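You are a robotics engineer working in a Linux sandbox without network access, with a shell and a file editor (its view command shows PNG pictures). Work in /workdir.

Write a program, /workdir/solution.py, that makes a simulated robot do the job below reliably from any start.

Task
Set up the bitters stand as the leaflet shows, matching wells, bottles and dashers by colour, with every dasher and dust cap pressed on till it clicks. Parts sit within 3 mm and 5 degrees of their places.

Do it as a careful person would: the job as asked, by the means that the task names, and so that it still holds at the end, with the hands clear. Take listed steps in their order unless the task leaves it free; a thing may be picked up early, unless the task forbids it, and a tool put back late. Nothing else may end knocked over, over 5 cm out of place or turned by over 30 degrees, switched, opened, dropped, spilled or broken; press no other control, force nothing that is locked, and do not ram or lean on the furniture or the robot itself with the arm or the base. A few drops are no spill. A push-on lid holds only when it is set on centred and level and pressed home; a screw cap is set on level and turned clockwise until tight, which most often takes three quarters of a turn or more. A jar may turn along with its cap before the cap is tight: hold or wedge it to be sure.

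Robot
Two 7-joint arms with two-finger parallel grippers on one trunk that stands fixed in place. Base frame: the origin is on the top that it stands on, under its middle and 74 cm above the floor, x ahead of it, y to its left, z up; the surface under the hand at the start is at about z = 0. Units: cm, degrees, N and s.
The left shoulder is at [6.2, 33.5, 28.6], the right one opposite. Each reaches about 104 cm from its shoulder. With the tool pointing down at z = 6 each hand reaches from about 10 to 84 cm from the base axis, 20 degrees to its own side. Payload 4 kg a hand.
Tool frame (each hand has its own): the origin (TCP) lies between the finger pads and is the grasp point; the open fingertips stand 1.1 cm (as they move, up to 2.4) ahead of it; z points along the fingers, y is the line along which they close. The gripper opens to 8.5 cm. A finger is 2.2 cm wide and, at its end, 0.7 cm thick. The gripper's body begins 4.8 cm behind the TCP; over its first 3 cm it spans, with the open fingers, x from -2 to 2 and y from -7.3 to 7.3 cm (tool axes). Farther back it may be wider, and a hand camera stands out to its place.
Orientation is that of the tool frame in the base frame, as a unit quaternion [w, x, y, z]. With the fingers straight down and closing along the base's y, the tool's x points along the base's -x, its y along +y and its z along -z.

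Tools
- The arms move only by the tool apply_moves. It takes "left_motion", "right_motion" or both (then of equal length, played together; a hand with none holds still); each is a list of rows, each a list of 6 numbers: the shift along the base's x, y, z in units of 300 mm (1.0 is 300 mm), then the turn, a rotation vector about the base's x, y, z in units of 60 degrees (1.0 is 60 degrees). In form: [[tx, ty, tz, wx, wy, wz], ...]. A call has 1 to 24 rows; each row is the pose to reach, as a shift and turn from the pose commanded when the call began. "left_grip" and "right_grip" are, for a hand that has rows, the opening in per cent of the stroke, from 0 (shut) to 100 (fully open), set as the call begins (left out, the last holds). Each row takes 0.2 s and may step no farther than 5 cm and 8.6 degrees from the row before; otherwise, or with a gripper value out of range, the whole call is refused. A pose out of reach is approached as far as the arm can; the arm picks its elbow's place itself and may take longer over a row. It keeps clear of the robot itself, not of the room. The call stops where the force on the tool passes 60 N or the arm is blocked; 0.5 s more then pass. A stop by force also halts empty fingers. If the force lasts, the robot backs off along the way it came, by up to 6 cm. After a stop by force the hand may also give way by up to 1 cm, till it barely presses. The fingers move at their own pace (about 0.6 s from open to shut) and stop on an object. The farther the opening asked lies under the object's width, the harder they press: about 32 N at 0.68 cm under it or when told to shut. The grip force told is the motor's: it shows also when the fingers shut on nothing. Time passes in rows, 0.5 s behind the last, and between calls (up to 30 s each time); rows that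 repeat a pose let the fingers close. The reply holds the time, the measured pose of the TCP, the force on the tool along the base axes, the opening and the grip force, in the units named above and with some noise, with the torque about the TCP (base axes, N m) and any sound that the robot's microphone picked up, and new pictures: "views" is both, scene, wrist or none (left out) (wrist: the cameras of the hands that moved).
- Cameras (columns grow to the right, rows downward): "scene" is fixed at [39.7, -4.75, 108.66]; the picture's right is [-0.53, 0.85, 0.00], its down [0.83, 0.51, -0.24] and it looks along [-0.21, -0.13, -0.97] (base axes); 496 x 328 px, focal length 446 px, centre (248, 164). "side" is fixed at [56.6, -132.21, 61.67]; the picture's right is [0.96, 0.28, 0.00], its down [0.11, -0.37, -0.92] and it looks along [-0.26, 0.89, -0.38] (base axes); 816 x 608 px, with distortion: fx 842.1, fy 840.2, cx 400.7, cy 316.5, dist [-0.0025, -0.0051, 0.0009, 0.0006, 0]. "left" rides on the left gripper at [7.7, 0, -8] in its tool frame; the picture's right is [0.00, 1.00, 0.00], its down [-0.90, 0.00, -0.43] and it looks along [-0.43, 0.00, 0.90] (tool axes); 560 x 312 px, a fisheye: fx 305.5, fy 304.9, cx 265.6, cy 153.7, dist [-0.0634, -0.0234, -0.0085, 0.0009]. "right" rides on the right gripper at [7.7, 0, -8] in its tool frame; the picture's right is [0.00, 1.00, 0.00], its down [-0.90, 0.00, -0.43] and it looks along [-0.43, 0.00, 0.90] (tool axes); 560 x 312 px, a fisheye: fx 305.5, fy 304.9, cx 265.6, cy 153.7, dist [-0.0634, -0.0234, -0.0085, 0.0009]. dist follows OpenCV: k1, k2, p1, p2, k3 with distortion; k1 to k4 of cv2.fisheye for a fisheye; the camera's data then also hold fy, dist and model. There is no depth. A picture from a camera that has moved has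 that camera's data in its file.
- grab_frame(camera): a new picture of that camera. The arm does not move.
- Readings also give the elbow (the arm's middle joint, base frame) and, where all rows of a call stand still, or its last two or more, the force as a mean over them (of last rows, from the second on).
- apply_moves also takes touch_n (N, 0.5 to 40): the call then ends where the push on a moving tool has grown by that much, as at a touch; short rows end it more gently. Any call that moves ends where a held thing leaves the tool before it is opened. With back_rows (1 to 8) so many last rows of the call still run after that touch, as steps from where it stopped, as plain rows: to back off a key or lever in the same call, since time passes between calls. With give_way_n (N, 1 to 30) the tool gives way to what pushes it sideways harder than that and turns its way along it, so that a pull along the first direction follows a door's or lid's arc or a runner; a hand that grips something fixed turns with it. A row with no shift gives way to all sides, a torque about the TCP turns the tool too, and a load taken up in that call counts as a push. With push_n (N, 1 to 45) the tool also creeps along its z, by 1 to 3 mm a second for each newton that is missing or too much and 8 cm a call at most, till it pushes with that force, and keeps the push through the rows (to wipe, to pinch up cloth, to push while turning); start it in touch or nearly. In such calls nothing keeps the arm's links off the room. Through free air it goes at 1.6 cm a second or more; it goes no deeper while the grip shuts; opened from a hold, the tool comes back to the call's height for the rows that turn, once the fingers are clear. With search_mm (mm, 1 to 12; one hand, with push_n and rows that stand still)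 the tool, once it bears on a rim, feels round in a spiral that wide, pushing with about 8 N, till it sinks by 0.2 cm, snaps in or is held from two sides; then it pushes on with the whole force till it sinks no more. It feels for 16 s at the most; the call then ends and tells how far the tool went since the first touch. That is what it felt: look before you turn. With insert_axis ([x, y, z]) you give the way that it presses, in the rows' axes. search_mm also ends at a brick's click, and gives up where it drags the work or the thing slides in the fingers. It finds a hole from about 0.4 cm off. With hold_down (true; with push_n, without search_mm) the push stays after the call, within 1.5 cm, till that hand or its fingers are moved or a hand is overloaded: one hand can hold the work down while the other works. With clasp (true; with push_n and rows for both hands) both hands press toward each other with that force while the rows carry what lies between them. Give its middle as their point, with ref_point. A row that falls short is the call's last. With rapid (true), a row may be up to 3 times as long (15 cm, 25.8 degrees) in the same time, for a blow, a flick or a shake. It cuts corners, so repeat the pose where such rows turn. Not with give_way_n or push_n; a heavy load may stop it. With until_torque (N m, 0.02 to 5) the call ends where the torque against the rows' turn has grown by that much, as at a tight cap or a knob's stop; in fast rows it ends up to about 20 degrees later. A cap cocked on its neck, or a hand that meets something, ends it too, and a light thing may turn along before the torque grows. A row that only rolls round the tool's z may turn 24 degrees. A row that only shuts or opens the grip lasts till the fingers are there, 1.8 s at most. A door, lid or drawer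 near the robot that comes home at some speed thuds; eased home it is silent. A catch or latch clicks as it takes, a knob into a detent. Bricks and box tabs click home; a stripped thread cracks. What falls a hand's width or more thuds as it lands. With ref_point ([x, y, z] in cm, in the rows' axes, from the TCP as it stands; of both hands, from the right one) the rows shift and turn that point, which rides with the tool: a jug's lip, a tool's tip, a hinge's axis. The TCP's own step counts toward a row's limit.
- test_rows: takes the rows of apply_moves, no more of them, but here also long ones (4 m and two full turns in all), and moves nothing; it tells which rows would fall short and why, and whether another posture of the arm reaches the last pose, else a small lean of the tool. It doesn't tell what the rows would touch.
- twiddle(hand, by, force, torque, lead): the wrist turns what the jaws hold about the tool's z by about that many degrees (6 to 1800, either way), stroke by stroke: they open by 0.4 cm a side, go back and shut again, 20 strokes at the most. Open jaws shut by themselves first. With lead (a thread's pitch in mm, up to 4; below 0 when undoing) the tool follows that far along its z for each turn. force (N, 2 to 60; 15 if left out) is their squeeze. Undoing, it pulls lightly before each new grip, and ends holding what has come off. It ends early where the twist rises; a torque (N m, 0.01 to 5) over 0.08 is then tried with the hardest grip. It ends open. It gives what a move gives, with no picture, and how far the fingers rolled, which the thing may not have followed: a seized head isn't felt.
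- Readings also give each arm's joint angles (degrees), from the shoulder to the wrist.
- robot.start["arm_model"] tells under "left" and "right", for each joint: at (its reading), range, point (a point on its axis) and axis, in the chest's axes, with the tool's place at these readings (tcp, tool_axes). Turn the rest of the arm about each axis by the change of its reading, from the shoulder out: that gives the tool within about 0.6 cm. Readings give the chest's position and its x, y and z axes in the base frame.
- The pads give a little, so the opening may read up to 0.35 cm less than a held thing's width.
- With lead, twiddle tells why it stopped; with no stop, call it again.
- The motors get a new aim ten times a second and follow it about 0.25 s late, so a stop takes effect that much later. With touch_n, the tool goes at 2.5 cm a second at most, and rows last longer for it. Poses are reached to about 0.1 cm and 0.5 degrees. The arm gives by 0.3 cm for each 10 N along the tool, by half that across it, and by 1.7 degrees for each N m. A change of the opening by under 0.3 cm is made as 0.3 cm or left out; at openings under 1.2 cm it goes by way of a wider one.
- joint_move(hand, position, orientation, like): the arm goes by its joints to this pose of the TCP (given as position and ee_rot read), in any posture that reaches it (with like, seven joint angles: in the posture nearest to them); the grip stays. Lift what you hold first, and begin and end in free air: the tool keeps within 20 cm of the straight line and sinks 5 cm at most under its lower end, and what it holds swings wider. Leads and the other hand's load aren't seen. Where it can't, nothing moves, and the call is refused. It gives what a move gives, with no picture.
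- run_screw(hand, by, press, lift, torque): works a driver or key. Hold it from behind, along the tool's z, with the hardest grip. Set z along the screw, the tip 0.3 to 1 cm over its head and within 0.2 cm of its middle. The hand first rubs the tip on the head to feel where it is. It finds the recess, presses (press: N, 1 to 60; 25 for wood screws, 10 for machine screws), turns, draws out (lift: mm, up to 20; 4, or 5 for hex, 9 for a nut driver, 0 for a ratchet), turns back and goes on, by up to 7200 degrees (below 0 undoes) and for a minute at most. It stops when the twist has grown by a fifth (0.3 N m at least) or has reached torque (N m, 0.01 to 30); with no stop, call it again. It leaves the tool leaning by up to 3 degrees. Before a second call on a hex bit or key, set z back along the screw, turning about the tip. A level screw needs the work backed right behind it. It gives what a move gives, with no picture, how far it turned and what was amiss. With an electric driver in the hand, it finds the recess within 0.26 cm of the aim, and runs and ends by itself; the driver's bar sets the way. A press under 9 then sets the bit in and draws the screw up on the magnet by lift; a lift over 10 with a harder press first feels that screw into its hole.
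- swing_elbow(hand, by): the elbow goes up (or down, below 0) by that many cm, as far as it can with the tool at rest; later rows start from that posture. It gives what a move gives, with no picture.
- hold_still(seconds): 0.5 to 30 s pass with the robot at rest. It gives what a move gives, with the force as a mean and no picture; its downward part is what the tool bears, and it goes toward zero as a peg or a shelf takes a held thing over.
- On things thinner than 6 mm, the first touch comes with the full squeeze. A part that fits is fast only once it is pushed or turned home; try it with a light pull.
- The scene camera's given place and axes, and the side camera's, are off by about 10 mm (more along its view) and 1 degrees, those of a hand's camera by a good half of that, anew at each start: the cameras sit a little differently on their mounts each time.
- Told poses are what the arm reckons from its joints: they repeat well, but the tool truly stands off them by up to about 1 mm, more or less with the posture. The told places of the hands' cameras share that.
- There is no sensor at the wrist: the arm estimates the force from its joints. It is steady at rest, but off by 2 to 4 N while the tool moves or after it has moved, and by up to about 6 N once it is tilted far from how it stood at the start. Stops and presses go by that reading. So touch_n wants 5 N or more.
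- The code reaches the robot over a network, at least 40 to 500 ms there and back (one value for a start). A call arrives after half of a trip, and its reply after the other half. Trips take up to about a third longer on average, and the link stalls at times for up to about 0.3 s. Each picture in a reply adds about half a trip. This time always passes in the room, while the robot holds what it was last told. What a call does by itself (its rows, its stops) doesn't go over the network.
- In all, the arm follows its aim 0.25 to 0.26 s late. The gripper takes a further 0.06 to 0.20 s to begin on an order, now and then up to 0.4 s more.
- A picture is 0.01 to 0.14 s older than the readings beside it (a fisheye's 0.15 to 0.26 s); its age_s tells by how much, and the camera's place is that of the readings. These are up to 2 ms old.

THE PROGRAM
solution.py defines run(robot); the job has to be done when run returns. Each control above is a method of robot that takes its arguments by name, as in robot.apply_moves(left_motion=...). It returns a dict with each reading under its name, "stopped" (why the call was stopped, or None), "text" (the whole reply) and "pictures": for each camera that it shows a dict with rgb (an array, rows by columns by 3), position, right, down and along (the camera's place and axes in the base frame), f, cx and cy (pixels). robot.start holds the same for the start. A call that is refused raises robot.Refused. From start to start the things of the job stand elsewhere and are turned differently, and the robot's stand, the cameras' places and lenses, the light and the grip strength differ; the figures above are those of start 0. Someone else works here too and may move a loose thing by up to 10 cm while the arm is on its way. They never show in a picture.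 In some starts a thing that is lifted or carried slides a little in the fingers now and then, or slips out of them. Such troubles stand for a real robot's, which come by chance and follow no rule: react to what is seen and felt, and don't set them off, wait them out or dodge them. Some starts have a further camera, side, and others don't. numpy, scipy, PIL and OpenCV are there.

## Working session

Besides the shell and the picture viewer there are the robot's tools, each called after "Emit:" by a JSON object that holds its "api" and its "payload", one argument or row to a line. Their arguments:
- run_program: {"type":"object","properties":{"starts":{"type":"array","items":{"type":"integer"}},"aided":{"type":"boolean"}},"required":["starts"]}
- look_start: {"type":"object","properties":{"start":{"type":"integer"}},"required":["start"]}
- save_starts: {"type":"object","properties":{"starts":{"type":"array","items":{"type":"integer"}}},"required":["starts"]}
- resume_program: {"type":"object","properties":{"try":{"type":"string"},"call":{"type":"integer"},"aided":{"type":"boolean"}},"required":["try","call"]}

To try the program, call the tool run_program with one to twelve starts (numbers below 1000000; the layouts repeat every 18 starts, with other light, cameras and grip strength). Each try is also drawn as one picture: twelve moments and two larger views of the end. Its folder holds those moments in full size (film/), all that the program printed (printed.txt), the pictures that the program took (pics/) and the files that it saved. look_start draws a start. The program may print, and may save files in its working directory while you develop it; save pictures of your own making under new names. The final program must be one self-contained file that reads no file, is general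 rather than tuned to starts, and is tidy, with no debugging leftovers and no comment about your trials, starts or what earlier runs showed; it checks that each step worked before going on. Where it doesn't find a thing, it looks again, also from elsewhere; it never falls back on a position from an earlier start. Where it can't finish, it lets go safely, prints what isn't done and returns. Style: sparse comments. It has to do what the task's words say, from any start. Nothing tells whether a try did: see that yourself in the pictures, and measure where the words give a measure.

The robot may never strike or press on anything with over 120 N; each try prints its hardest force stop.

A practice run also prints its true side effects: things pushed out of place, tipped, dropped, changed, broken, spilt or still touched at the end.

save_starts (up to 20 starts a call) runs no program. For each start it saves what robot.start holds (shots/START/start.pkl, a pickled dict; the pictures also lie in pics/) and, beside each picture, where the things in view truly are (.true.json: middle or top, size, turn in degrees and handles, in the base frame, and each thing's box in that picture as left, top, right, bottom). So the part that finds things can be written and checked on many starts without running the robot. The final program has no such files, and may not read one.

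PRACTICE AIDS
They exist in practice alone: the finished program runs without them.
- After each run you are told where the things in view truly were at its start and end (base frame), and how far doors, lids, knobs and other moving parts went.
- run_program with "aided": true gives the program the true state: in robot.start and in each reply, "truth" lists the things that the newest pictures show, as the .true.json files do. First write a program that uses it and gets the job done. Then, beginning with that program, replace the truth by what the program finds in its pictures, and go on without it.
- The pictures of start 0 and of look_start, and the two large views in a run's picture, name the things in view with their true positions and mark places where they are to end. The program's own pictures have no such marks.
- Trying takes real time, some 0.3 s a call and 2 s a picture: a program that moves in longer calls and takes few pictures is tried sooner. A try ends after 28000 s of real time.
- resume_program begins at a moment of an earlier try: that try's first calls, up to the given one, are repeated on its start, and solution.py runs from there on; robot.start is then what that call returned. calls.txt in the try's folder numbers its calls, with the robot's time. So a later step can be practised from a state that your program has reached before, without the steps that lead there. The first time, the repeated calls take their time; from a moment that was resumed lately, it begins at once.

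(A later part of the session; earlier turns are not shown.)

```bash
cd /workdir && cat src/40_room.py src/45_routes.py src/50_plans.py
```

```text
def fingertip(opening):
    return np.interp(opening, [3, 6, STROKE], [FINGERTIP, 1.95, 1.1])


def hand_boxes(opening):
    """Boxes (low and high corner, tool frame) round the half of the hand that lies at y > 0."""
    half, tip = opening / 2, fingertip(opening)
    return np.array([
        [[-1.1, half, tip - 1.5], [1.1, half + 0.9, tip]],
        [[-1.1, half, tip - 3.7], [1.1, half + 1.5, tip - 1.5]],
        [[-2.0, half, tip - 6.0], [2.0, half + 3.2, tip - 3.7]],
        [[-2.0, 0.0, -10.0], [2.0, 6.4 + 0.1 * opening, -3.8]],
        [[-5.6, 0.0, -13.0], [10.0, 2.5, -7.5]],
        [[-3.6, 0.0, -20.0], [3.6, 3.8, -7.5]],
        [[-4.5, 0.0, -17.5], [8.6, 4.7, -14.0]],
        [[-4.5, 0.0, -35.0], [4.5, 4.5, -20.0]]])


def chain(a, b, radius):
    points = np.linspace(a, b, int(length(np.subtract(b, a)) / radius) + 2)
    return np.c_[points, np.full(len(points), radius)]


def slab(place, size, radius=0.9):
    """Balls along the top and the sides of a box."""
    inner = size - [1.3, 1.3, 0.65]
    spread = [np.linspace(-s / 2, s / 2, int(s / 1.2) + 2) for s in inner[:2]]
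    points = grid(*spread, np.arange(inner[2], 0.5, -1.4))
    points = points[(points[:, 2] == inner[2]) | (abs(points[:, :2]) == inner[:2] / 2).any(1)]
    return np.c_[placed(place, points), np.full(len(points), radius)]


def leaflet_face(across, up):
    """Points of the leaflet's page in its own frame; up runs from 0 at its foot to 1."""
    across, up = grid(across, up).T
    return np.c_[across, up * 13.5 - LEAFLET[1] / 2, up * LEAFLET[2]]


def body(arm, pose):
    """Balls round the parts of an arm that stand out from its column."""
    wrist, elbow = arm.wrist(pose), arm.elbow(pose)
    ends = pose[:3] + np.array([[0, 5.3, -5], [0, -5.3, -5], [6, 0, -12]]) @ attitude(pose).T
    return np.vstack([chain(arm.shoulder, elbow, 7.5), chain(elbow, wrist, 7.0), chain(wrist, pose[:3], 7.0),
                      np.c_[ends, [6, 6, 7.5]]])


MAST = np.vstack([chain([0, 0, 2], [0, 0, 4.5], 5.2), chain([3.5, 0, 12], [-30, 0, 86], 2.6),
                  slab([-1.8, 0, 0], np.array([18.6, 5.6, 3.0])) + [0, 0, 8.2, 0]])


class Room:
    """What is known of the table, and how near the arms come to it."""

    def __init__(self, arms):
        self.arms = arms
        self.stand = self.block = self.leaflet = None
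        self.wall = None  # its normal, pointing into it, and its distance
        self.clutter = self.tall = np.zeros((0, 4))
        self.bare = np.zeros((0, 3))
        self.parts = []  # all but the one in the fingers
        self.home = {}  # the fitted ones, by kind and the colour of their well
        self.pressed = set()  # the seats in which a part was pressed home
        self.berths = {}

    def well(self, colour):
        return placed(self.stand, [[WELLS[COLOURS.index(colour)], 0, 0]])[0]

    def seat(self, kind, colour):
        return self.well(colour) + kind.seat * UP

    def stack(self, colour):
        return [part for (_, well), part in self.home.items() if well == colour]

    def wanting(self, kind):
        return [colour for colour in COLOURS if (kind, colour) not in self.home]

    def unpressed(self):
        return [seat for seat in self.home if seat[0] is not BOTTLE and seat not in self.pressed]

    def loose(self, kind=None):
        return [p for p in self.parts if p not in self.home.values() and kind in (None, p.kind)]

    def over_stand(self, part):
        return gap_to(slab(self.stand, STAND), part.balls()).min() < 1

    def fixtures(self, clutter=True, block=True, stand=True):
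        balls = [MAST, self.clutter, self.tall] if clutter else [MAST]
        if self.stand is not None and stand:
            balls.append(slab(self.stand, STAND))
        if self.block is not None and block:
            balls.append(slab(self.block, BLOCK))
        if self.leaflet is not None:
            page = placed(self.leaflet, leaflet_face(np.linspace(-20.5, 20.5, 22), np.linspace(0.02, 0.98, 16)))
            balls.append(np.c_[page, np.full(len(page), 1.3)])
        balls += [chain(arm.shoulder * [1, 1, 0], arm.shoulder, 5.5) for arm in self.arms]
        return np.vstack(balls)

    def veil(self, pictures, skip=(), stand=True):
        """Tell pictures what blocks their view; gives those things' balls."""
        balls = np.vstack([self.fixtures(clutter=False, stand=stand)] + [p.balls() for p in self.parts if p not in skip])
        for picture in pictures:
            picture.cover(np.vstack([balls, picture.load]))
        return balls

    def obstacles(self, arm=None, skip=(), parked=True):
        """Balls round all but the skipped parts; for an arm, round the other one too, in its berth or as it is."""
        balls = [self.fixtures(block=not any(p.in_block for p in skip))]
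        balls += [p.balls() for p in self.parts if p not in skip]
        balls += [body(other, self.berths[other] if parked else other.pose)
                  for other in self.arms if arm and other is not arm]
        return np.vstack(balls)

    def gaps(self, arm, poses, balls, opening, load=None):
        """For each pose, the least distance (up to 4) of the hand, its load and the arm from things."""
        axes, boxes = attitude(poses), hand_boxes(opening)
        tall = balls[(balls[:, 2] > 15) & (length(balls[:, :2] - arm.shoulder[:2]) > 0.1)]
        balls = balls[spatial.KDTree(poses[:, :3]).query(balls[:, :3])[0] < np.where(balls[:, 2] > 8, 46, 30)]
        local = (balls[:, :3] - poses[:, None, :3]) @ axes
        local[..., 1] = abs(local[..., 1])
        span = balls[:, 3] + 4
        near = ((local > boxes[:, 0].min(0) - span[:, None]) & (local < boxes[:, 1].max(0) + span[:, None])).all(-1)
        p, b = np.nonzero(near)
        out = np.maximum(np.maximum(boxes[:, 0] - local[p, b, None], local[p, b, None] - boxes[:, 1]), 0)
        gaps = np.min([np.full(len(poses), 4.0)] + [apart(poses, bump) - 3 for bump in arm.bumps], 0)
        np.minimum.at(gaps, p, length(out).min(-1) - balls[b, 3])

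        for ball in () if load is None else load.balls():
            to = poses[:, None, :3] + (axes @ ball[:3])[:, None] - balls[:, :3]
            to[..., 2] -= np.clip(to[..., 2], 0, load.kind.slide)
            gaps = np.minimum(gaps, (length(to) - balls[:, 3]).min(1, initial=9) - ball[3])

        corners = np.vstack([grid(b[:, 0], [-b[1, 1], b[1, 1]], b[:, 2]) for b in boxes[1:]])
        corners = poses[:, None, :3] + corners @ axes.transpose(0, 2, 1)
        gaps = np.minimum(gaps, corners[..., 2].min(1))

        elbow, wrist = arm.elbow(poses), arm.wrist(poses)
        for a, b in ((arm.shoulder + 0 * elbow, elbow), (elbow, wrist)):
            link, to = (b - a)[:, None], tall[:, :3] - a[:, None]
            part = np.clip(dot(to, link) / dot(link, link), 0, 1)[..., None]
            gaps = np.minimum(gaps, (length(to - part * link) - tall[:, 3]).min(1) - 6.5)
        if self.wall is not None:
            normal, distance = self.wall
            roomier = max(distance, arm.shoulder @ normal + 9)  # the arm's own column is clear of the wall
            gaps = np.min([gaps, distance - (corners @ normal).max(1), distance - wrist @ normal - 5,
                           roomier - elbow @ normal - 11], 0)
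        return gaps

    def settle_arms(self):
        """Give each arm a berth, high up and as far to its own side as the wall allows, and its stride."""
        for arm in self.arms:
            azimuth = np.arange(90, -60, -10) * np.sign(arm.shoulder[1])
            poses = np.c_[np.zeros((len(azimuth), 3)), azimuth + 180, np.full(len(azimuth), 80)]
            poses[:, :3] = arm.shoulder + 36 * heading(azimuth) + 54 * UP + arm.hand * attitude(poses)[..., 2]
            wide = poses[:, :3] @ self.wall[0] < self.wall[1] - 15
            gaps = self.gaps(arm, poses, self.obstacles(), STROKE)
            self.berths[arm] = poses[np.argmax(np.minimum(gaps, 0.5) + wide)]
            arm.stride = 150 if self.wall[1] - arm.shoulder @ self.wall[0] > 50 else 40
class Router:
    """Finds a way for an arm to a goal that keeps clear of everything."""

    def __init__(self, room, arm, goal, opening):
        self.arm, self.ends = arm, np.array([arm.pose, goal])
        self.gaps = partial(room.gaps, arm, balls=room.obstacles(arm, parked=False), opening=opening, load=arm.load)
        self.end_gaps = self.gaps(self.ends)
        self.least_slack = min(arm.slack(self.ends).min(), 0) - 4
        self.random = np.random.default_rng(0)

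    def free(self, path, wanted):
        """Which poses keep a wanted gap; near the ends, a little less than these have will do."""
        away = apart(path[:, None], self.ends)
        needs = np.minimum((self.end_gaps - 0.15 + 0.25 * away).min(1), wanted)
        return (self.arm.slack(path) > self.least_slack) & (self.gaps(path) >= needs)

    def passable(self, chain, wanted=0.8):
        return self.free(between(chain, 1.5), wanted).all()

    def exit(self, end, height):
        """A pose at a height with a free way to one of the ends, straight over it or back along the tool."""
        pose = self.ends[end]
        back = drawn_back(pose, max(height - pose[2], 0) / max(np.cos(np.radians(pose[4])), 0.5))
        tops = [self.arm.lifted(top, height) for top in (pose, back)]
        return next((top for top in tops if self.passable([pose, top], min(self.end_gaps[end], 0.4) - 0.25)), None)

    def arc(self, a, b):
        """From one pose to another with the wrist swinging round the shoulder."""
        arm, t = self.arm, np.linspace(0, 1, 13)
        poses = a + t[:, None] * (b - a)
        ends = arm.wrist(np.array([a, b])) - arm.shoulder
        azimuth, radius, height = (np.interp(t, [0, 1], v) for v in (bearing(ends), length(ends[:, :2]), ends[:, 2]))
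        wrist = arm.shoulder + radius[:, None] * heading(azimuth) + height[:, None] * UP
        poses[:, :3] = wrist + arm.hand * attitude(poses)[..., 2]
        return poses

    def grow(self, tree, aim):
        """Lengthen a tree's nearest branch toward a pose; gives that branch."""
        branch = min(tree, key=lambda branch: length((branch[-1] - aim) * [1, 1, 1, 0.3, 0.3]))
        path = between([branch[-1], aim], 1.5)
        count = np.argmin(np.r_[self.free(path, 0.8), False])
        if count == len(path) or count > 3:
            branch = branch + [aim if count == len(path) else path[count - 3]]
            tree.append(branch)
        return branch

    def wander(self, a, b):
        """A chain of poses from one to another, where two random trees that grow from them meet."""
        trees, spine = ([[a]], [[b]]), self.arc(a, b)
        for turn in [1, -1] * 40:
            aim = self.random.choice(spine) + self.random.normal([0, 0, 4, 0, 0], [12, 12, 8, 50, 20])
            aim[2] = max(aim[2], min(a[2], b[2]))
            one, other = trees[::turn]
            first = self.grow(one, aim)
            second = self.grow(other, first[-1])
            if second[-1] is first[-1]:
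                rest, chain = (first + second[-2::-1])[::turn][1:], [a]
                while rest:
                    skip = next((i for i in range(len(rest) - 1, 0, -1) if self.passable([chain[-1], rest[i]])), 0)
                    chain, rest = chain + [rest[skip]], rest[skip + 1:]
                return chain
        return None

    def crossings(self, floor):
        """Chains of poses between two exits, the lowest and plainest first."""
        start, goal = self.ends[:, 2]
        low = max(floor, goal if self.arm.load else min(start, goal))
        heights = sorted({low, max(low, start), max(low, goal), *np.arange(np.ceil(low) + 1.5, 46, 2.5)})
        exit_at = cache(self.exit)
        for wanted, height in itertools.product((2.0, 0.8), heights):
            a, b = exit_at(0, height), exit_at(1, height)
            if a is not None and b is not None:
                yield from (chain for chain in ([a, b], self.arc(a, b)) if self.passable(chain, wanted))
        for height in (low + 6, low, low + 12, low):
            a, b = (next((top for h in (height, low, low - 5, low - 10) if (top := exit_at(end, h)) is not None),
                         self.ends[end]) for end in (0, 1))
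            if chain := self.wander(a, b):
                yield chain

    def legs(self, floor):
        """The way up, across and down."""
        for chain in itertools.islice(self.crossings(floor), 12):
            legs = [self.ends[0], chain[0]], chain, [chain[-1], self.ends[1]]
            if self.arm.can_follow(np.vstack([between(leg, 3.0) for leg in legs])):
                return legs
        raise NoWay(f"there is no free way for the {self.arm.name} arm")
def grasp_poses(part, hold, poses):
    """Poses with the given yaws and tilts at which the pads take a part, the fingertips just clear of the ground."""
    poses, kind = np.array(poses, float), part.kind
    axes = attitude(poses)
    endwise = abs(axes[..., 1] @ part.axis) > 0.7
    depth = kind.depth + endwise * (fingertip(kind.height) - FINGERTIP)
    poses[..., :3] = part.at(np.where(endwise, kind.height / 2, hold)) - depth[..., None] * axes[..., 2]
    tilt = np.radians(poses[..., 4])
    lowest = poses[..., 2] - FINGERTIP * np.cos(tilt) - 1.1 * abs(np.sin(tilt))
    raised = np.maximum(part.ground + 0.2 - lowest, 0)
    poses[..., 2] += raised
    return poses, raised


def in_hand(part, tcp, axes):
    return replace(part, foot=(part.foot - tcp) @ axes, axis=part.axis @ axes)


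def upright_tilt(load):
    return 90 if load.endwise else np.degrees(np.arctan2(load.axis[0], -load.axis[2]))


def set_poses(load, spot, yaws, lying=False):
    """Poses at which a load stands with its foot on a spot, or lies there."""
    tilt = upright_tilt(load)
    poses = grid([0], [0], [0], np.atleast_1d(yaws), [tilt - 90 * np.sign(tilt) * lying])
    poses[:, :3] = (spot + load.kind.radius * UP - attitude(poses) @ load.centre if lying
                    else spot - attitude(poses) @ load.foot)
    return poses


@dataclass
class Grasp:
    arm: Arm
    part: Part
    hold: float
    pose: np.ndarray
    start: np.ndarray  # where the approach begins
    opening: float
    load: Part
    merit: float


class Planner:
    """Chooses how to take parts and where to put them."""

    def __init__(self, room):
        self.room = room
        self.tried = []  # grasps that were used before

    def merit(self, arm, path, balls, opening):
        """How good it is to work at the first pose of a path; below 0: it can't be done."""
        slack = arm.slack(path).min()
        gap = self.room.gaps(arm, path, balls, opening).min() if slack > 0 else -1
        if gap < -0.1:
            return -1.0
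        return 3 + np.interp(gap, [-0.1, 0.5, 1.5], [-1, 1.2, 2]) + min(slack / 12, 1) - abs(path[0, 3] - arm.pose[3]) / 1000

    def grasps(self, arm, part, most_tilt=60):
        """The ways in which an arm can take a part, the best first."""
        holds = [(part.kind.hold, 0.0)]
        if part.kind is BOTTLE and part.lying:
            holds = [(BOTTLE.middle, 0.0), (BOTTLE.hold, 4.0)]  # held by its neck, it may swing
        yaws = np.arange(0, 360, 15 if not part.lying else 180 if part.kind is BOTTLE else 90)
        turns = grid([0], [0], [0], yaws + part.lying * bearing(part.axis), np.arange(-most_tilt, most_tilt + 1, 15))
        balls, grasps = self.room.obstacles(arm, [part]), []
        for hold, cost in holds:
            poses, raised = grasp_poses(part, hold, turns)
            palm_clear = (hold == part.kind.hold) | (abs(attitude(poses)[..., 2] @ part.axis) < 0.72)
            poses = arm.unwound(poses[palm_clear & (raised < (0.85 if part.kind is CAP else 0.7))])
            for pose in poses[arm.slack(poses) > 0]:
                grasps += self.openings(arm, part, hold, pose, balls, cost)
        return sorted(grasps, key=lambda grasp: -grasp.merit)

    def openings(self, arm, part, hold, pose, balls, cost):
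        """Grasps at one pose, with the fingers narrower each time till they have room enough."""
        level = pose if part.lying else np.r_[pose[:4], min(pose[4], 0)]  # keeps the part's side in view
        start = arm.lifted(drawn_back(level, max(19.5 - pose[2], 8)))
        path = np.vstack([[drawn_back(pose, by) for by in (0, 1.5, 3)], np.linspace(drawn_back(pose, 6), start, 4),
                          [shifted(pose, by * UP) for by in (3, 6)]])
        load = in_hand(part, pose[:3], attitude(pose))
        cost += max(pose[4] / 10, -pose[4] / 20) if part.upright else abs(pose[4]) / 90 + 2 * load.endwise
        cost += sum(1.5 for old in self.tried if old.arm is arm and (abs(old.pose - pose) < [2, 2, 2, 35, 5]).all())
        for spare in (2.2, 1.3, 0.7):
            merit = self.merit(arm, path, balls, load.width + spare)
            if merit > 0:
                yield Grasp(arm, part, hold, pose, start, load.width + spare, load, merit + spare / 2 - cost)
            if merit > 5:
                return

    def placing(self, arm, load, spot, skip=(), rise=9.0, lying=False):
        """The poses, best first, at which an arm can put a load on a spot, and their merits."""
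        poses = arm.unwound(set_poses(load, spot, np.arange(0, 360, 15), lying))
        paths = poses[:, None] + np.outer(np.linspace(0, rise, 4), [0, 0, 1, 0, 0])
        balls = self.room.obstacles(arm, skip)
        merits = np.array([self.merit(arm, path, balls, load.width + 1.6) for path in paths])
        order = np.argsort(-merits)[:(merits > 0).sum()]
        return poses[order], merits[order]

    def fittings(self, part, seat, under, busy):
        """Grasps with which a part can be brought to its seat, the best first."""
        found = []
        for arm in self.room.arms if part.upright else ():
            ends = {}
            for grasp in self.grasps(arm, part, 30):
                if grasp.pose[4] not in ends:
                    ends[grasp.pose[4]] = self.placing(arm, grasp.load, seat, [part, *under])[1].max(initial=-1)
                if ends[grasp.pose[4]] > 0:
                    found.append(replace(grasp, merit=grasp.merit + ends[grasp.pose[4]] / 2 + 1.0 * (arm is busy)))
        return sorted(found, key=lambda grasp: -grasp.merit)

    def free_spots(self, near, skip=()):
        """Spots of the table with much room round them, the best first."""
        spots = self.room.bare
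        clear = gap_to(self.room.obstacles(skip=skip), spots)
        merits = np.minimum(clear, 10) - 0.1 * length(spots[:, :2] - near[:2]) - 0.1 * length(spots[:, :2] - self.room.stand[:2])
        chosen = []
        for i in np.argsort(-merits):
            if clear[i] > 4 and all(length(spots[i] - other) > 7 for other in chosen):
                chosen.append(spots[i])
                yield spots[i]

    def shift(self, part, wanted):
        """Grasps, spots and yaws (for laying it) that bring a part to where it is as wanted, or can be stood up."""
        grasps = sorted((grasp for arm in self.room.arms for grasp in self.grasps(arm, part)),
                        key=lambda grasp: -grasp.merit)
        grasps = [grasp for grasp in grasps if grasp.hold == grasps[0].hold]
        kinds = {(g.arm, g.pose[4], g.load.endwise, round(upright_tilt(g.load))): g for g in reversed(grasps)}
        kinds = sorted(kinds.values(), key=lambda grasp: -grasp.merit)
        spots = list(itertools.islice(self.free_spots(part.centre, [part]), 36))
        for spot in spots:
            ways = [g for g in kinds if abs(upright_tilt(g.load)) < MOST_TILT
                    and len(self.placing(g.arm, g.load, spot, [part])[0]) > 2]
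            if ways and self.suppose(part, replace(part, foot=spot, axis=UP), wanted):
                yield from ((grasp, spot, None) for grasp in ways)
        kinds = [g for g in kinds if not part.upright and abs(abs(upright_tilt(g.load)) - 90) < MOST_TILT]
        for spot, grasp in itertools.product(spots[:16], kinds[:3]):
            for pose in self.placing(grasp.arm, grasp.load, spot, [part], lying=True)[0][::2]:
                axes = attitude(pose)
                laid = replace(part, foot=pose[:3] + axes @ grasp.load.foot, axis=axes @ grasp.load.axis)
                if self.suppose(part, laid, self.can_stand_up):
                    yield grasp, spot, pose[3]

    def can_stand_up(self, part):
        return any(abs(upright_tilt(grasp.load)) < 50 and grasp.merit > 5
                   for arm in self.room.arms for grasp in self.grasps(arm, part))

    def suppose(self, part, moved, test):
        """What a test says of a part if it were moved."""
        parts = self.room.parts
        self.room.parts = [moved if p is part else p for p in parts]
        try:
            return test(moved)
        finally:
            self.room.parts = parts
```

```bash
cd /workdir && cat src/55_eyes.py src/60_job.py
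```

```text
class Eyes:
    """Keeps the room up to date from the hands' pictures."""

    def __init__(self, robot, room):
        self.robot, self.room = robot, room

    def look(self, arm):
        return Picture(arm, self.robot.grab_frame(camera=arm.name)["pictures"][arm.name])

    def find_fixtures(self, pictures):
        """Tells whether the stand and the leaflet are known now."""
        room = self.room
        room.veil(pictures)
        room.stand = find_stand(pictures)
        room.leaflet = None if room.stand is None else find_leaflet(pictures, room.stand)
        if room.leaflet is not None:
            room.wall = find_wall(pictures, room.leaflet)
            room.settle_arms()
        return room.leaflet is not None

    def track_stand(self, pictures, guess=None, arm=None):
        """Bring the stand's place up to date; tells whether it is about where it was thought to be."""
        room = self.room
        room.veil(pictures, stand=False)
        stand, agreement = fit_stand(pictures, room.stand if guess is None else guess, arm)
        if agreement and agreement > 0.5:
            room.stand = stand
            for (kind, colour), part in room.home.items():
                if length((part.foot - room.well(colour))[:2]) > 0.4:
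                    part.foot = room.seat(kind, colour)
        return agreement is None or agreement > 0.5

    def score(self, pictures, part):
        self.room.veil(pictures, [part])
        return likeness(pictures, part, part.foot[None], part.axis[None])[0]

    def shows(self, pictures, part):
        """Whether a part is in its seat; None if that is out of view."""
        score = self.score(pictures, part)
        agreement = fit_part(pictures, part, [0.15, 0.15, 0.08])[1]
        LOG("check", part, round(score, 2), round(agreement, 2))  # dev
        return score + agreement > part.kind.match if agreement else None

    def check_stand(self, pictures):
        """Bring the record of what sits on the stand in line with the pictures; tells whether it was right."""
        room, before = self.room, dict(self.room.home)
        for colour in COLOURS:
            for part in room.stack(colour)[::-1]:
                if self.shows(pictures, part) in (True, None):
                    break
                room.parts.remove(room.home.pop((part.kind, colour)))
            for kind in KINDS[len(room.stack(colour)):]:
                part = Part(kind, "black" if kind is CAP else colour, room.seat(kind, colour))
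                if not self.shows(pictures, part):
                    break
                room.parts.append(part)
                room.home[kind, colour] = part
        return room.home == before

    def take_stock(self, pictures):
        """Find all parts afresh; tells whether none is missing."""
        room = self.room
        room.parts, room.block = list(room.home.values()), None
        if not self.track_stand(pictures):
            room.parts = []
            room.veil(pictures, stand=False)
            self.track_stand(pictures, find_stand(pictures))
            room.parts = list(room.home.values())
        self.check_stand(pictures)
        for kind in (BOTTLE, DASHER):
            balls = room.veil(pictures)
            for colour in room.wanting(kind):
                room.parts += find_parts(pictures, kind, colour, balls, room.stand)
        room.veil(pictures)
        dashers = [part for part in room.loose(DASHER) if part.upright]
        room.block = find_block(pictures, [part for part in dashers if part.in_block])
        for part in dashers if room.block is not None else ():
            off = length((placed(room.block, np.outer(HOLES, [1, 0, 0])) - part.foot)[:, :2]).min()
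            part.foot[2] = DASHER.rests[int(off < 1.5)]
            room.veil(pictures, [part])
            part.foot = fit_part(pictures, part, [0.3, 0.3, 0.01])[0].foot
        room.parts += find_parts(pictures, CAP, "black", room.veil(pictures), room.stand, len(room.wanting(CAP)))
        room.bare, room.clutter = survey_table(pictures, room.veil(pictures))
        LOG("stock", len(room.parts), *(f"\n    {p} {p.foot.round(1)} {p.axis.round(1)}" for p in room.loose()))  # dev
        return len(room.parts) == len(KINDS) * len(COLOURS)

    def track(self, pictures, part, reach=0.0):
        """Bring a part's place up to date; tells whether it is still about there."""
        found, score = part, self.score(pictures, part)
        if reach:
            found, score = settle(pictures, part, reach, 8)
        doubt = [0.3, 0.3, 0.06] if reach else [0.15, 0.15, 0.08]
        fitted, agreement = fit_part(pictures, found, doubt, UP, 6 * part.lying)
        LOG("track", part, (fitted.foot - part.foot).round(2), round(score, 2), round(agreement, 2))  # dev
        if score + agreement < (0.5 if part.kind is CAP and not reach else 0.72):
            return False
        found = fitted if agreement > 0.3 else found
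        part.foot, part.axis = found.foot, found.axis
        return True

    def check_posture(self, picture, cap):
        """From afar, a lying cap is much like a standing one; tells whether a near look bears the record out."""
        found = postures([picture], CAP, cap.colour, cap.centre * [1, 1, 0], self.room.veil([picture], [cap]))
        best, merit = max(found, key=lambda match: match[1] + 0.15 * (match[0].lying == cap.lying), default=(cap, 0))
        if merit < CAP.least or best.lying == cap.lying:
            return True
        cap.foot, cap.axis = best.foot, best.axis
        return False

    def check_load(self, picture):
        """Bring the place of a part in the fingers up to date; it may have slid down there."""
        arm, part = picture.arm, picture.arm.carried()
        picture.cover(np.zeros((0, 4)))
        fits = [fit_part([picture], replace(part, foot=part.foot - slide * UP), [0.08, 0.08, 0.15 if slide else 0.08])
                for slide in np.arange(0, part.kind.slide, 0.3)]
        found, agreement = max(fits, key=lambda fit: fit[1] + 0.13 * (fit is fits[0]))
        load = in_hand(found, arm.tcp, arm.axes)
        LOG("load", (load.foot - arm.load.foot).round(2), round(upright_tilt(load) - upright_tilt(arm.load), 1), round(agreement, 2), arm.opening)  # dev
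        if agreement > 0.3:
            arm.load = load

    def is_bare(self, picture, spot):
        self.room.veil([picture])
        index, seen = picture.locate(spot + grid(np.arange(-3, 3.1, 0.5), np.arange(-3, 3.1, 0.5), [0]))
        return (picture.maps["brown"][index][seen] < 0.2).sum() < 0.3 * seen.sum() + 5
class Job:
    def __init__(self, robot):
        self.arms = [Arm(robot, name) for name in ("left", "right")]
        self.room = Room(self.arms)
        self.eyes, self.planner = Eyes(robot, self.room), Planner(self.room)
        self.busy = None  # the arm at work; the other one is in its berth
        self.calibrated = False
        self.rounds = 0

    def travel(self, arm, goal, floor=19.0, opening=None):
        width = arm.opening if opening is None else opening
        for leg in Router(self.room, arm, goal, width).legs(floor):
            if np.ptp(leg, axis=0).max() > 0.02:
                arm.follow(between(leg, 3.2 if arm.load else 4.4), grip=opening)
                opening = None
        if opening is not None:
            arm.grip(opening)

    def park(self, arm):
        if length(self.room.berths[arm][:3] - arm.pose[:3]) > 5:
            with contextlib.suppress(NoWay):
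                self.travel(arm, self.room.berths[arm])

    def use(self, arm):
        self.park(self.arms[arm is self.arms[0]])
        self.busy = arm

    def views(self, arm, poses):
        """Pictures from those of some poses that the arm can get to."""
        pictures = []
        for pose in poses:
            pose = arm.lifted(arm.unwound(pose))
            if arm.slack(pose) > 0 and self.room.gaps(arm, pose[None], self.room.obstacles(arm), STROKE)[0] > 1.5:
                self.use(arm)
                with contextlib.suppress(NoWay):
                    self.travel(arm, pose, opening=STROKE)
                    pictures.append(self.eyes.look(arm))
        return pictures

    def first_look(self):
        """Turn each hand round above the table, to find the stand and the leaflet."""
        pictures = [self.eyes.look(arm) for arm in self.arms]
        for arm in self.arms:
            arm.move(arm.lifted(shifted(arm.pose, [-6 * (0 < self.rounds < 3), 0, 0]), 37))
            arm.untangle()
        for tilt, turns in ((0, [45, 135, 225, 315]), (15, [90, 180, 270])):
            for arm in self.arms:
                azimuth = arm.azimuth(arm.pose)
                for turn in turns[::1 if arm.pose[3] - azimuth < 180 else -1]:
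                    with contextlib.suppress(NoWay):
                        arm.move(np.r_[arm.pose[:3], azimuth + turn, tilt])
                    pictures.append(self.eyes.look(arm))
                arm.gain = wood_gain([p.data["rgb"] for p in pictures if p.arm is arm])
            if self.eyes.find_fixtures(pictures):
                return pictures
        self.rounds += 1
        raise Trouble("the stand and its leaflet are not to be seen")

    def over_stand(self, arm, shots):
        stand = self.room.stand
        azimuth = bearing(np.r_[stand[:2], 0] - arm.shoulder)
        return [np.r_[placed(stand, [[along, 0, height]])[0], azimuth + turn, 0] for along, height, turn in shots]

    def over_table(self, arm, spread=(1, 1)):
        """Poses that show the arm's side of the table, other ones each time."""
        side = np.sign(arm.shoulder[1])
        shift = [5 * np.sin(self.rounds * 2.0), 8 * np.sin(self.rounds * 1.3), 0, 50 * self.rounds, 0]
        poses = np.array([(52, 20, 36, 200, 0), (38, 24, 34, 180, 0), (38, 28, 32, 270, 0), (28, 6, 30, 120, 0)])
        return (poses + shift) * [spread[0], spread[1] * side, 1, side, 1]

    def calibrate(self, pictures):
        """Fit each hand's camera to the stand's rings, seen from all round."""
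        shots = [(0, 24, 40), (5, 18, 110), (-5, 24, 180), (-5, 18, 250), (5, 24, 320)]
        for arm in self.arms[::-1]:
            pictures += self.views(arm, [*self.over_table(arm), *self.over_stand(arm, shots)])
            if not self.eyes.track_stand([p for p in pictures if p.arm is arm], arm=arm):
                raise Trouble(f"the {arm.name} camera cannot be fitted to the stand")
        self.room.tall = find_tall_things(pictures, self.room.veil(pictures))
        self.calibrated = True
        return pictures

    def survey(self, pictures):
        """Look round, farther afield each time, till all parts are found."""
        for spread in ((1, 1), (1.2, 1.9), (0.6, 0.5)):
            if pictures and self.eyes.take_stock(pictures):
                return
            self.rounds += 1
            for arm in sorted(self.arms, key=lambda arm: arm is not self.busy):
                over_stand = self.over_stand(arm, [(0, 27, 90 + 70 * self.rounds)])
                pictures += self.views(arm, [*self.over_table(arm, spread), *over_stand])
        self.eyes.take_stock(pictures)

    def approach(self, grasps):
        """Go to the start of the first of some grasps that the arm has a way to."""
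        for grasp in grasps[:30:5]:
            self.planner.tried.append(grasp)
            self.use(grasp.arm)
            with contextlib.suppress(NoWay):
                self.travel(grasp.arm, grasp.start, opening=grasp.opening)
                if grasp.arm.can_follow(between([grasp.start, drawn_back(grasp.pose, 6), grasp.pose], 3.0)):
                    return grasp
        raise Trouble(f"there is no way to the {grasps[0].part}")

    def pick(self, grasps):
        """Take a part up; gives the arm that has it."""
        grasp = self.approach(grasps)
        arm, part = grasp.arm, grasp.part
        LOG("pick", part, arm.name, grasp.pose.round(1), round(grasp.opening, 1), round(grasp.merit, 1))  # dev
        pictures = [self.eyes.look(arm)]
        if part.kind is CAP and not self.eyes.check_posture(pictures[0], part):
            LOG("PRINT other posture")  # dev
            raise Rethink
        if not self.eyes.track(pictures, part, 0.9):
            raise Trouble(f"the {part} is no longer where it was")

        def aim():
            turn = (bearing(part.axis) - grasp.pose[3] + 45) % 90 - 45 if part.lying else 0
            return grasp_poses(part, grasp.hold, grasp.pose + [0, 0, 0, turn, 0])[0]

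        above = 0.7 * (part.balls()[:, 2].max() - aim()[2]) + 4.5
        arm.move(drawn_back(aim(), max(above, 3)))
        if arm.lower(aim(), 9, 0.45):
            raise Trouble(f"the fingers met something on their way to the {part}")
        pictures.append(self.eyes.look(arm))
        if not self.eyes.track(pictures, part):
            raise Trouble(f"the {part} is not between the fingers")
        if part.kind is CAP and is_reversed(pictures[-1], part):
            part.foot, part.axis = part.at(CAP.height), -part.axis
            arm.move(drawn_back(arm.pose, 5), 1.5)
            LOG("PRINT reversed")  # dev
            raise Rethink
        if abs(aim() - arm.pose)[:3].max() > 0.08:
            arm.move(aim(), 0.3)
        load = in_hand(part, arm.tcp, arm.axes)
        arm.grip(0, pressing=True)
        LOG("grip", arm.opening, arm.read("gripper_force"), load.foot.round(2))  # dev
        if abs(arm.opening - load.width) > 0.25:
            arm.grip(grasp.opening, pressing=True)
            raise Trouble(f"the fingers did not close on the {part}")
        arm.load = load if load.endwise else replace(load, foot=load.foot * [1, 0, 1], axis=unit(load.axis * [1, 0, 1]))
        self.room.parts.remove(part)
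        arm.move(shifted(arm.pose, 2.5 * UP), 1.0)
        return arm

    def carry(self, arm, poses, rise):
        """Bring the load over the first of some poses that the arm has a way to."""
        for pose in poses[:12:2]:
            with contextlib.suppress(NoWay):
                self.travel(arm, shifted(pose, rise * UP), floor=0)
                if arm.can_follow(between([arm.pose, pose], 3.0)):
                    return pose
        raise NoWay(f"there is no way to carry the {arm.load}")

    def release(self, arm):
        """Open the fingers and lift them off the part."""
        part, width, arm.load = arm.carried(), arm.load.width, None
        self.room.parts.append(part)
        arm.grip(width + 1.6, pressing=True)
        if width > 2 * BOTTLE.radius - 0.5:
            arm.move(drawn_back(arm.pose, 6), 1.5)
        arm.move(shifted(arm.pose, (6 if part.kind is DASHER else 4) * UP), 1.5)
        return part

    def set_down(self, arm, spot, yaw=None):
        """Stand the load on a spot, or lay it there with the tool at a yaw."""
        lying = yaw is not None
        poses = self.planner.placing(arm, arm.load, spot, lying=lying)[0]
        if lying:
            poses = poses[np.argsort(abs((poses[:, 3] - yaw + 180) % 360 - 180))]
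        yaw = self.carry(arm, poses, 3)[3]
        picture = self.eyes.look(arm)
        self.eyes.check_load(picture)
        if not self.eyes.is_bare(picture, spot):
            raise NoWay(f"the spot for the {arm.load} is not free")
        pose = set_poses(arm.load, spot, yaw, lying)[0]
        arm.move(shifted(pose, 1.2 * UP), 1.0)
        if not any(arm.lower(shifted(pose, -depth * UP), 5, 0.08) for depth in (1, 2.5, 4)):
            raise Trouble(f"the {arm.load} did not come to rest")
        LOG("set down", arm.tcp[2] - pose[2], arm.push())  # dev
        arm.move(shifted(arm.pose, 0.02 * UP), pressing=True)
        part = self.release(arm)
        part.axis = unit(part.axis * [1, 1, 0]) if lying else UP
        part.foot[2] = part.kind.radius * lying

    def put_away(self, arm):
        """Set the load down wherever there is room."""
        ways = [None, arm.pose[3]] if abs(upright_tilt(arm.load)) < MOST_TILT else [arm.pose[3]]
        for yaw, spot in itertools.product(ways, itertools.islice(self.planner.free_spots(arm.tcp), 8)):
            with contextlib.suppress(NoWay):
                return self.set_down(arm, spot, yaw)
        raise Trouble(f"there is no room for the {arm.load}")

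    def target(self, pictures, kind, colour):
        """Where a part's foot is to go, from a look at what takes it."""
        under = self.room.stack(colour)[-1:]
        if not any(self.eyes.track(pictures, part) for part in under) and not self.eyes.track_stand(pictures):
            raise Trouble("the stand is no longer where it was")
        return np.r_[under[0].foot[:2], kind.seat] if under else self.room.seat(kind, colour)

    def insert(self, arm, colour):
        """Bring the load to its seat, press it home and let go."""
        room, kind = self.room, arm.load.kind
        poses = self.planner.placing(arm, arm.load, room.seat(kind, colour), room.stack(colour))[0]
        yaw = self.carry(arm, poses, kind.entry + 5.5)[3]
        pictures = []
        for rise in (0.9, 0.6):
            pictures.append(self.eyes.look(arm))
            self.eyes.check_load(pictures[-1])
            pose = set_poses(arm.load, self.target(pictures, kind, colour), yaw)[0]
            arm.move(shifted(pose, (kind.entry + rise) * UP), 1.5)
        room.pressed.discard((kind, colour))
        arm.clicks = 0
        self.feel_in(arm, pose)
        if kind is not BOTTLE and self.press(arm, (20, 23, 26)):
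            room.pressed.add((kind, colour))
        arm.move(shifted(arm.pose, 0.025 * max(arm.push(), 0) * UP), pressing=True)
        room.home[kind, colour] = part = self.release(arm)
        part.foot[2], part.axis = kind.seat, UP
        if not self.eyes.track([self.eyes.look(arm)], part):
            raise Trouble(f"the {part} does not show in its seat")

    def feel_in(self, arm, pose):
        """Lower the load into its seat; where it lands on the rim, try round about."""
        kind = arm.load.kind
        rings = [r * 1.3 * kind.play * heading(pose[3] + np.arange(0, 360, 60 / r)) for r in (1, 2, 3)]
        for hop in np.vstack([0 * UP, *rings]):
            aim = shifted(pose, hop)
            if hop.any():
                arm.move(shifted(arm.pose, 0.35 * UP), pressing=True)
                arm.move(np.r_[aim[:2], arm.pose[2:]])
            touched = arm.lower(shifted(aim, -1.2 * UP), 6, 0.11)
            LOG("feel", hop[:2].round(2), "dz", round(arm.tcp[2] - pose[2], 2), arm.read("contact_force"), (arm.tcp - aim[:3])[:2].round(2))  # dev
            if not touched:
                break
            if arm.tcp[2] - pose[2] < kind.entry - 0.55:
                return
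        arm.move(shifted(pose, (kind.entry + 2) * UP), 1.0)
        raise Trouble(f"the {arm.load} did not go in")

    def press(self, arm, forces):
        """Push down with one force after the other, till it clicks; tells whether it did."""
        for force in forces:
            if not arm.clicks:
                start = np.r_[arm.pose[:2], arm.aim[2], arm.pose[3:]]
                goal = shifted(start, -(0.08 + 0.035 * max(force - arm.push(), 0)) * UP)
                arm.follow(np.linspace(start, goal, 6)[1:], pressing=True)
                LOG("press", force, arm.read("contact_force"), arm.tcp[2], arm.clicks)  # dev
        return arm.clicks > 0

    def press_home(self, seat):
        """Press on the top of a part that sits loose in its seat, with the shut fingertips."""
        part = self.room.home[seat]
        below_tips = replace(part, foot=(FINGERTIP + part.kind.height) * UP, axis=-UP)
        for arm in sorted(self.arms, key=lambda arm: arm is not self.busy):
            for pose in self.planner.placing(arm, below_tips, part.foot, self.room.stack(seat[1]))[0][:1]:
                self.use(arm)
                self.travel(arm, shifted(pose, 4 * UP), opening=3.0)
                self.eyes.track([self.eyes.look(arm)], part)
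                pose[:2] = part.foot[:2]
                arm.move(shifted(pose, 1.2 * UP), 0.5, grip=0)
                arm.clicks = 0
                touched = arm.lower(shifted(pose, -0.6 * UP), 7, 0.12)
                clicked = touched and self.press(arm, (22, 28, 34))
                arm.move(shifted(pose, 3 * UP), 1.0)
                if not touched:
                    raise Trouble(f"the {part} is not there to be pressed")
                if not clicked:
                    print(f"The {part} was pressed firmly, but no click was heard.")
                return self.room.pressed.add(seat)
        raise Trouble(f"the {part} is out of reach")

    def shift(self, part, wanted):
        """Move a part to a free spot, if there is a way to."""
        for grasp, spot, yaw in self.planner.shift(part, wanted):
            LOG("shift", part, spot, yaw)  # dev
            self.set_down(self.pick([grasp]), spot, yaw)
            return True
        return False

    def fittings(self, part, colour):
        return self.planner.fittings(part, self.room.seat(part.kind, colour), self.room.stack(colour), self.busy)

    def step(self, kind):
        """Fit one part of a kind, or else make way for that."""
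        room = self.room
        parts = list(filter(room.over_stand, room.loose(kind))) or room.loose(kind)
        pairs = [(part, room.wanting(kind)[0] if kind is CAP else part.colour) for part in parts]
        if not pairs:
            raise Trouble(f"a {kind.name} is missing")
        ways = [(grasps, colour) for part, colour in pairs if (grasps := self.fittings(part, colour))]
        if ways:
            grasps, colour = max(ways, key=lambda way: way[0][0].merit)
            if grasps[0].merit > 5 or len(ways) == len(pairs):
                return self.insert(self.pick(grasps), colour)
        for part, colour in pairs:
            if self.shift(part, lambda moved: self.fittings(moved, colour)):
                return
        for other in room.loose():
            if any(0 < length(other.centre - part.centre) < 12 for part, _ in pairs) and self.shift(other, bool):
                return
        raise Trouble(f"no {kind.name} is within reach")

    def recover(self):
        """Put down what is in the fingers and take the hands up."""
        for arm in self.arms:
            arm.reply = arm.robot.hold_still(seconds=1)
            arm.sync()
            arm.lift_elbow()
            if arm.load and arm.opening > SHUT:
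                self.put_away(arm)
            arm.load = None
            if arm.pose[2] < 19:
                arm.move(drawn_back(arm.pose, 5), 1.5, pressing=True)

    def prepare(self):
        if self.calibrated:
            self.recover()
        self.survey([] if self.calibrated else self.calibrate(self.first_look()))

    def assemble(self):
        room, idle = self.room, 0
        while room.unpressed() or any(map(room.wanting, KINDS)):
            fitted = len(room.home)
            if room.unpressed():
                self.press_home(room.unpressed()[0])
            else:
                with contextlib.suppress(Rethink):
                    self.step(next(filter(room.wanting, KINDS)))
            idle = idle + 1 if len(room.home) == fitted else 0
            if idle > MOST_SHIFTS:
                raise Trouble("moving the parts about does not help")
        pictures = self.views(self.busy, self.over_stand(self.busy, [(0, 30, 90), (0, 30, 180), (0, 30, 270)]))
        if pictures and not (self.eyes.track_stand(pictures) and self.eyes.check_stand(pictures)):
            raise Trouble("the stand does not look as it should")

    def work(self):
        setbacks = most = 0
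        while setbacks < MOST_SETBACKS:
            try:
                self.prepare()
                return self.assemble()
            except Trouble as trouble:
                print(f"Setback: {trouble}.")
                setbacks = 1 if len(self.room.home) > most else setbacks + 1
                most = max(most, len(self.room.home))
                for arm in self.arms:
                    arm.sync()

    def finish(self):
        """Let go, get the hands clear and tell what is left to do."""
        for arm in self.arms if self.calibrated else ():
            with contextlib.suppress(Trouble):
                if arm.load:
                    self.recover()
            with contextlib.suppress(Trouble):
                if arm.load:
                    arm.lower(np.r_[arm.pose[:2], FINGERTIP, arm.pose[3:]], 6, 0.4)
                    self.release(arm)
                self.park(arm)
        for kind in KINDS:
            for colour in self.room.wanting(kind):
                print(f"Not done: the {kind.name} for the {colour} well.")
        for kind, colour in self.room.unpressed():
            print(f"Not done: the {kind.name} on the {colour} bottle is not pressed home.")


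def run(robot):
    job = Job(robot)
    job.work()
    job.finish()
```

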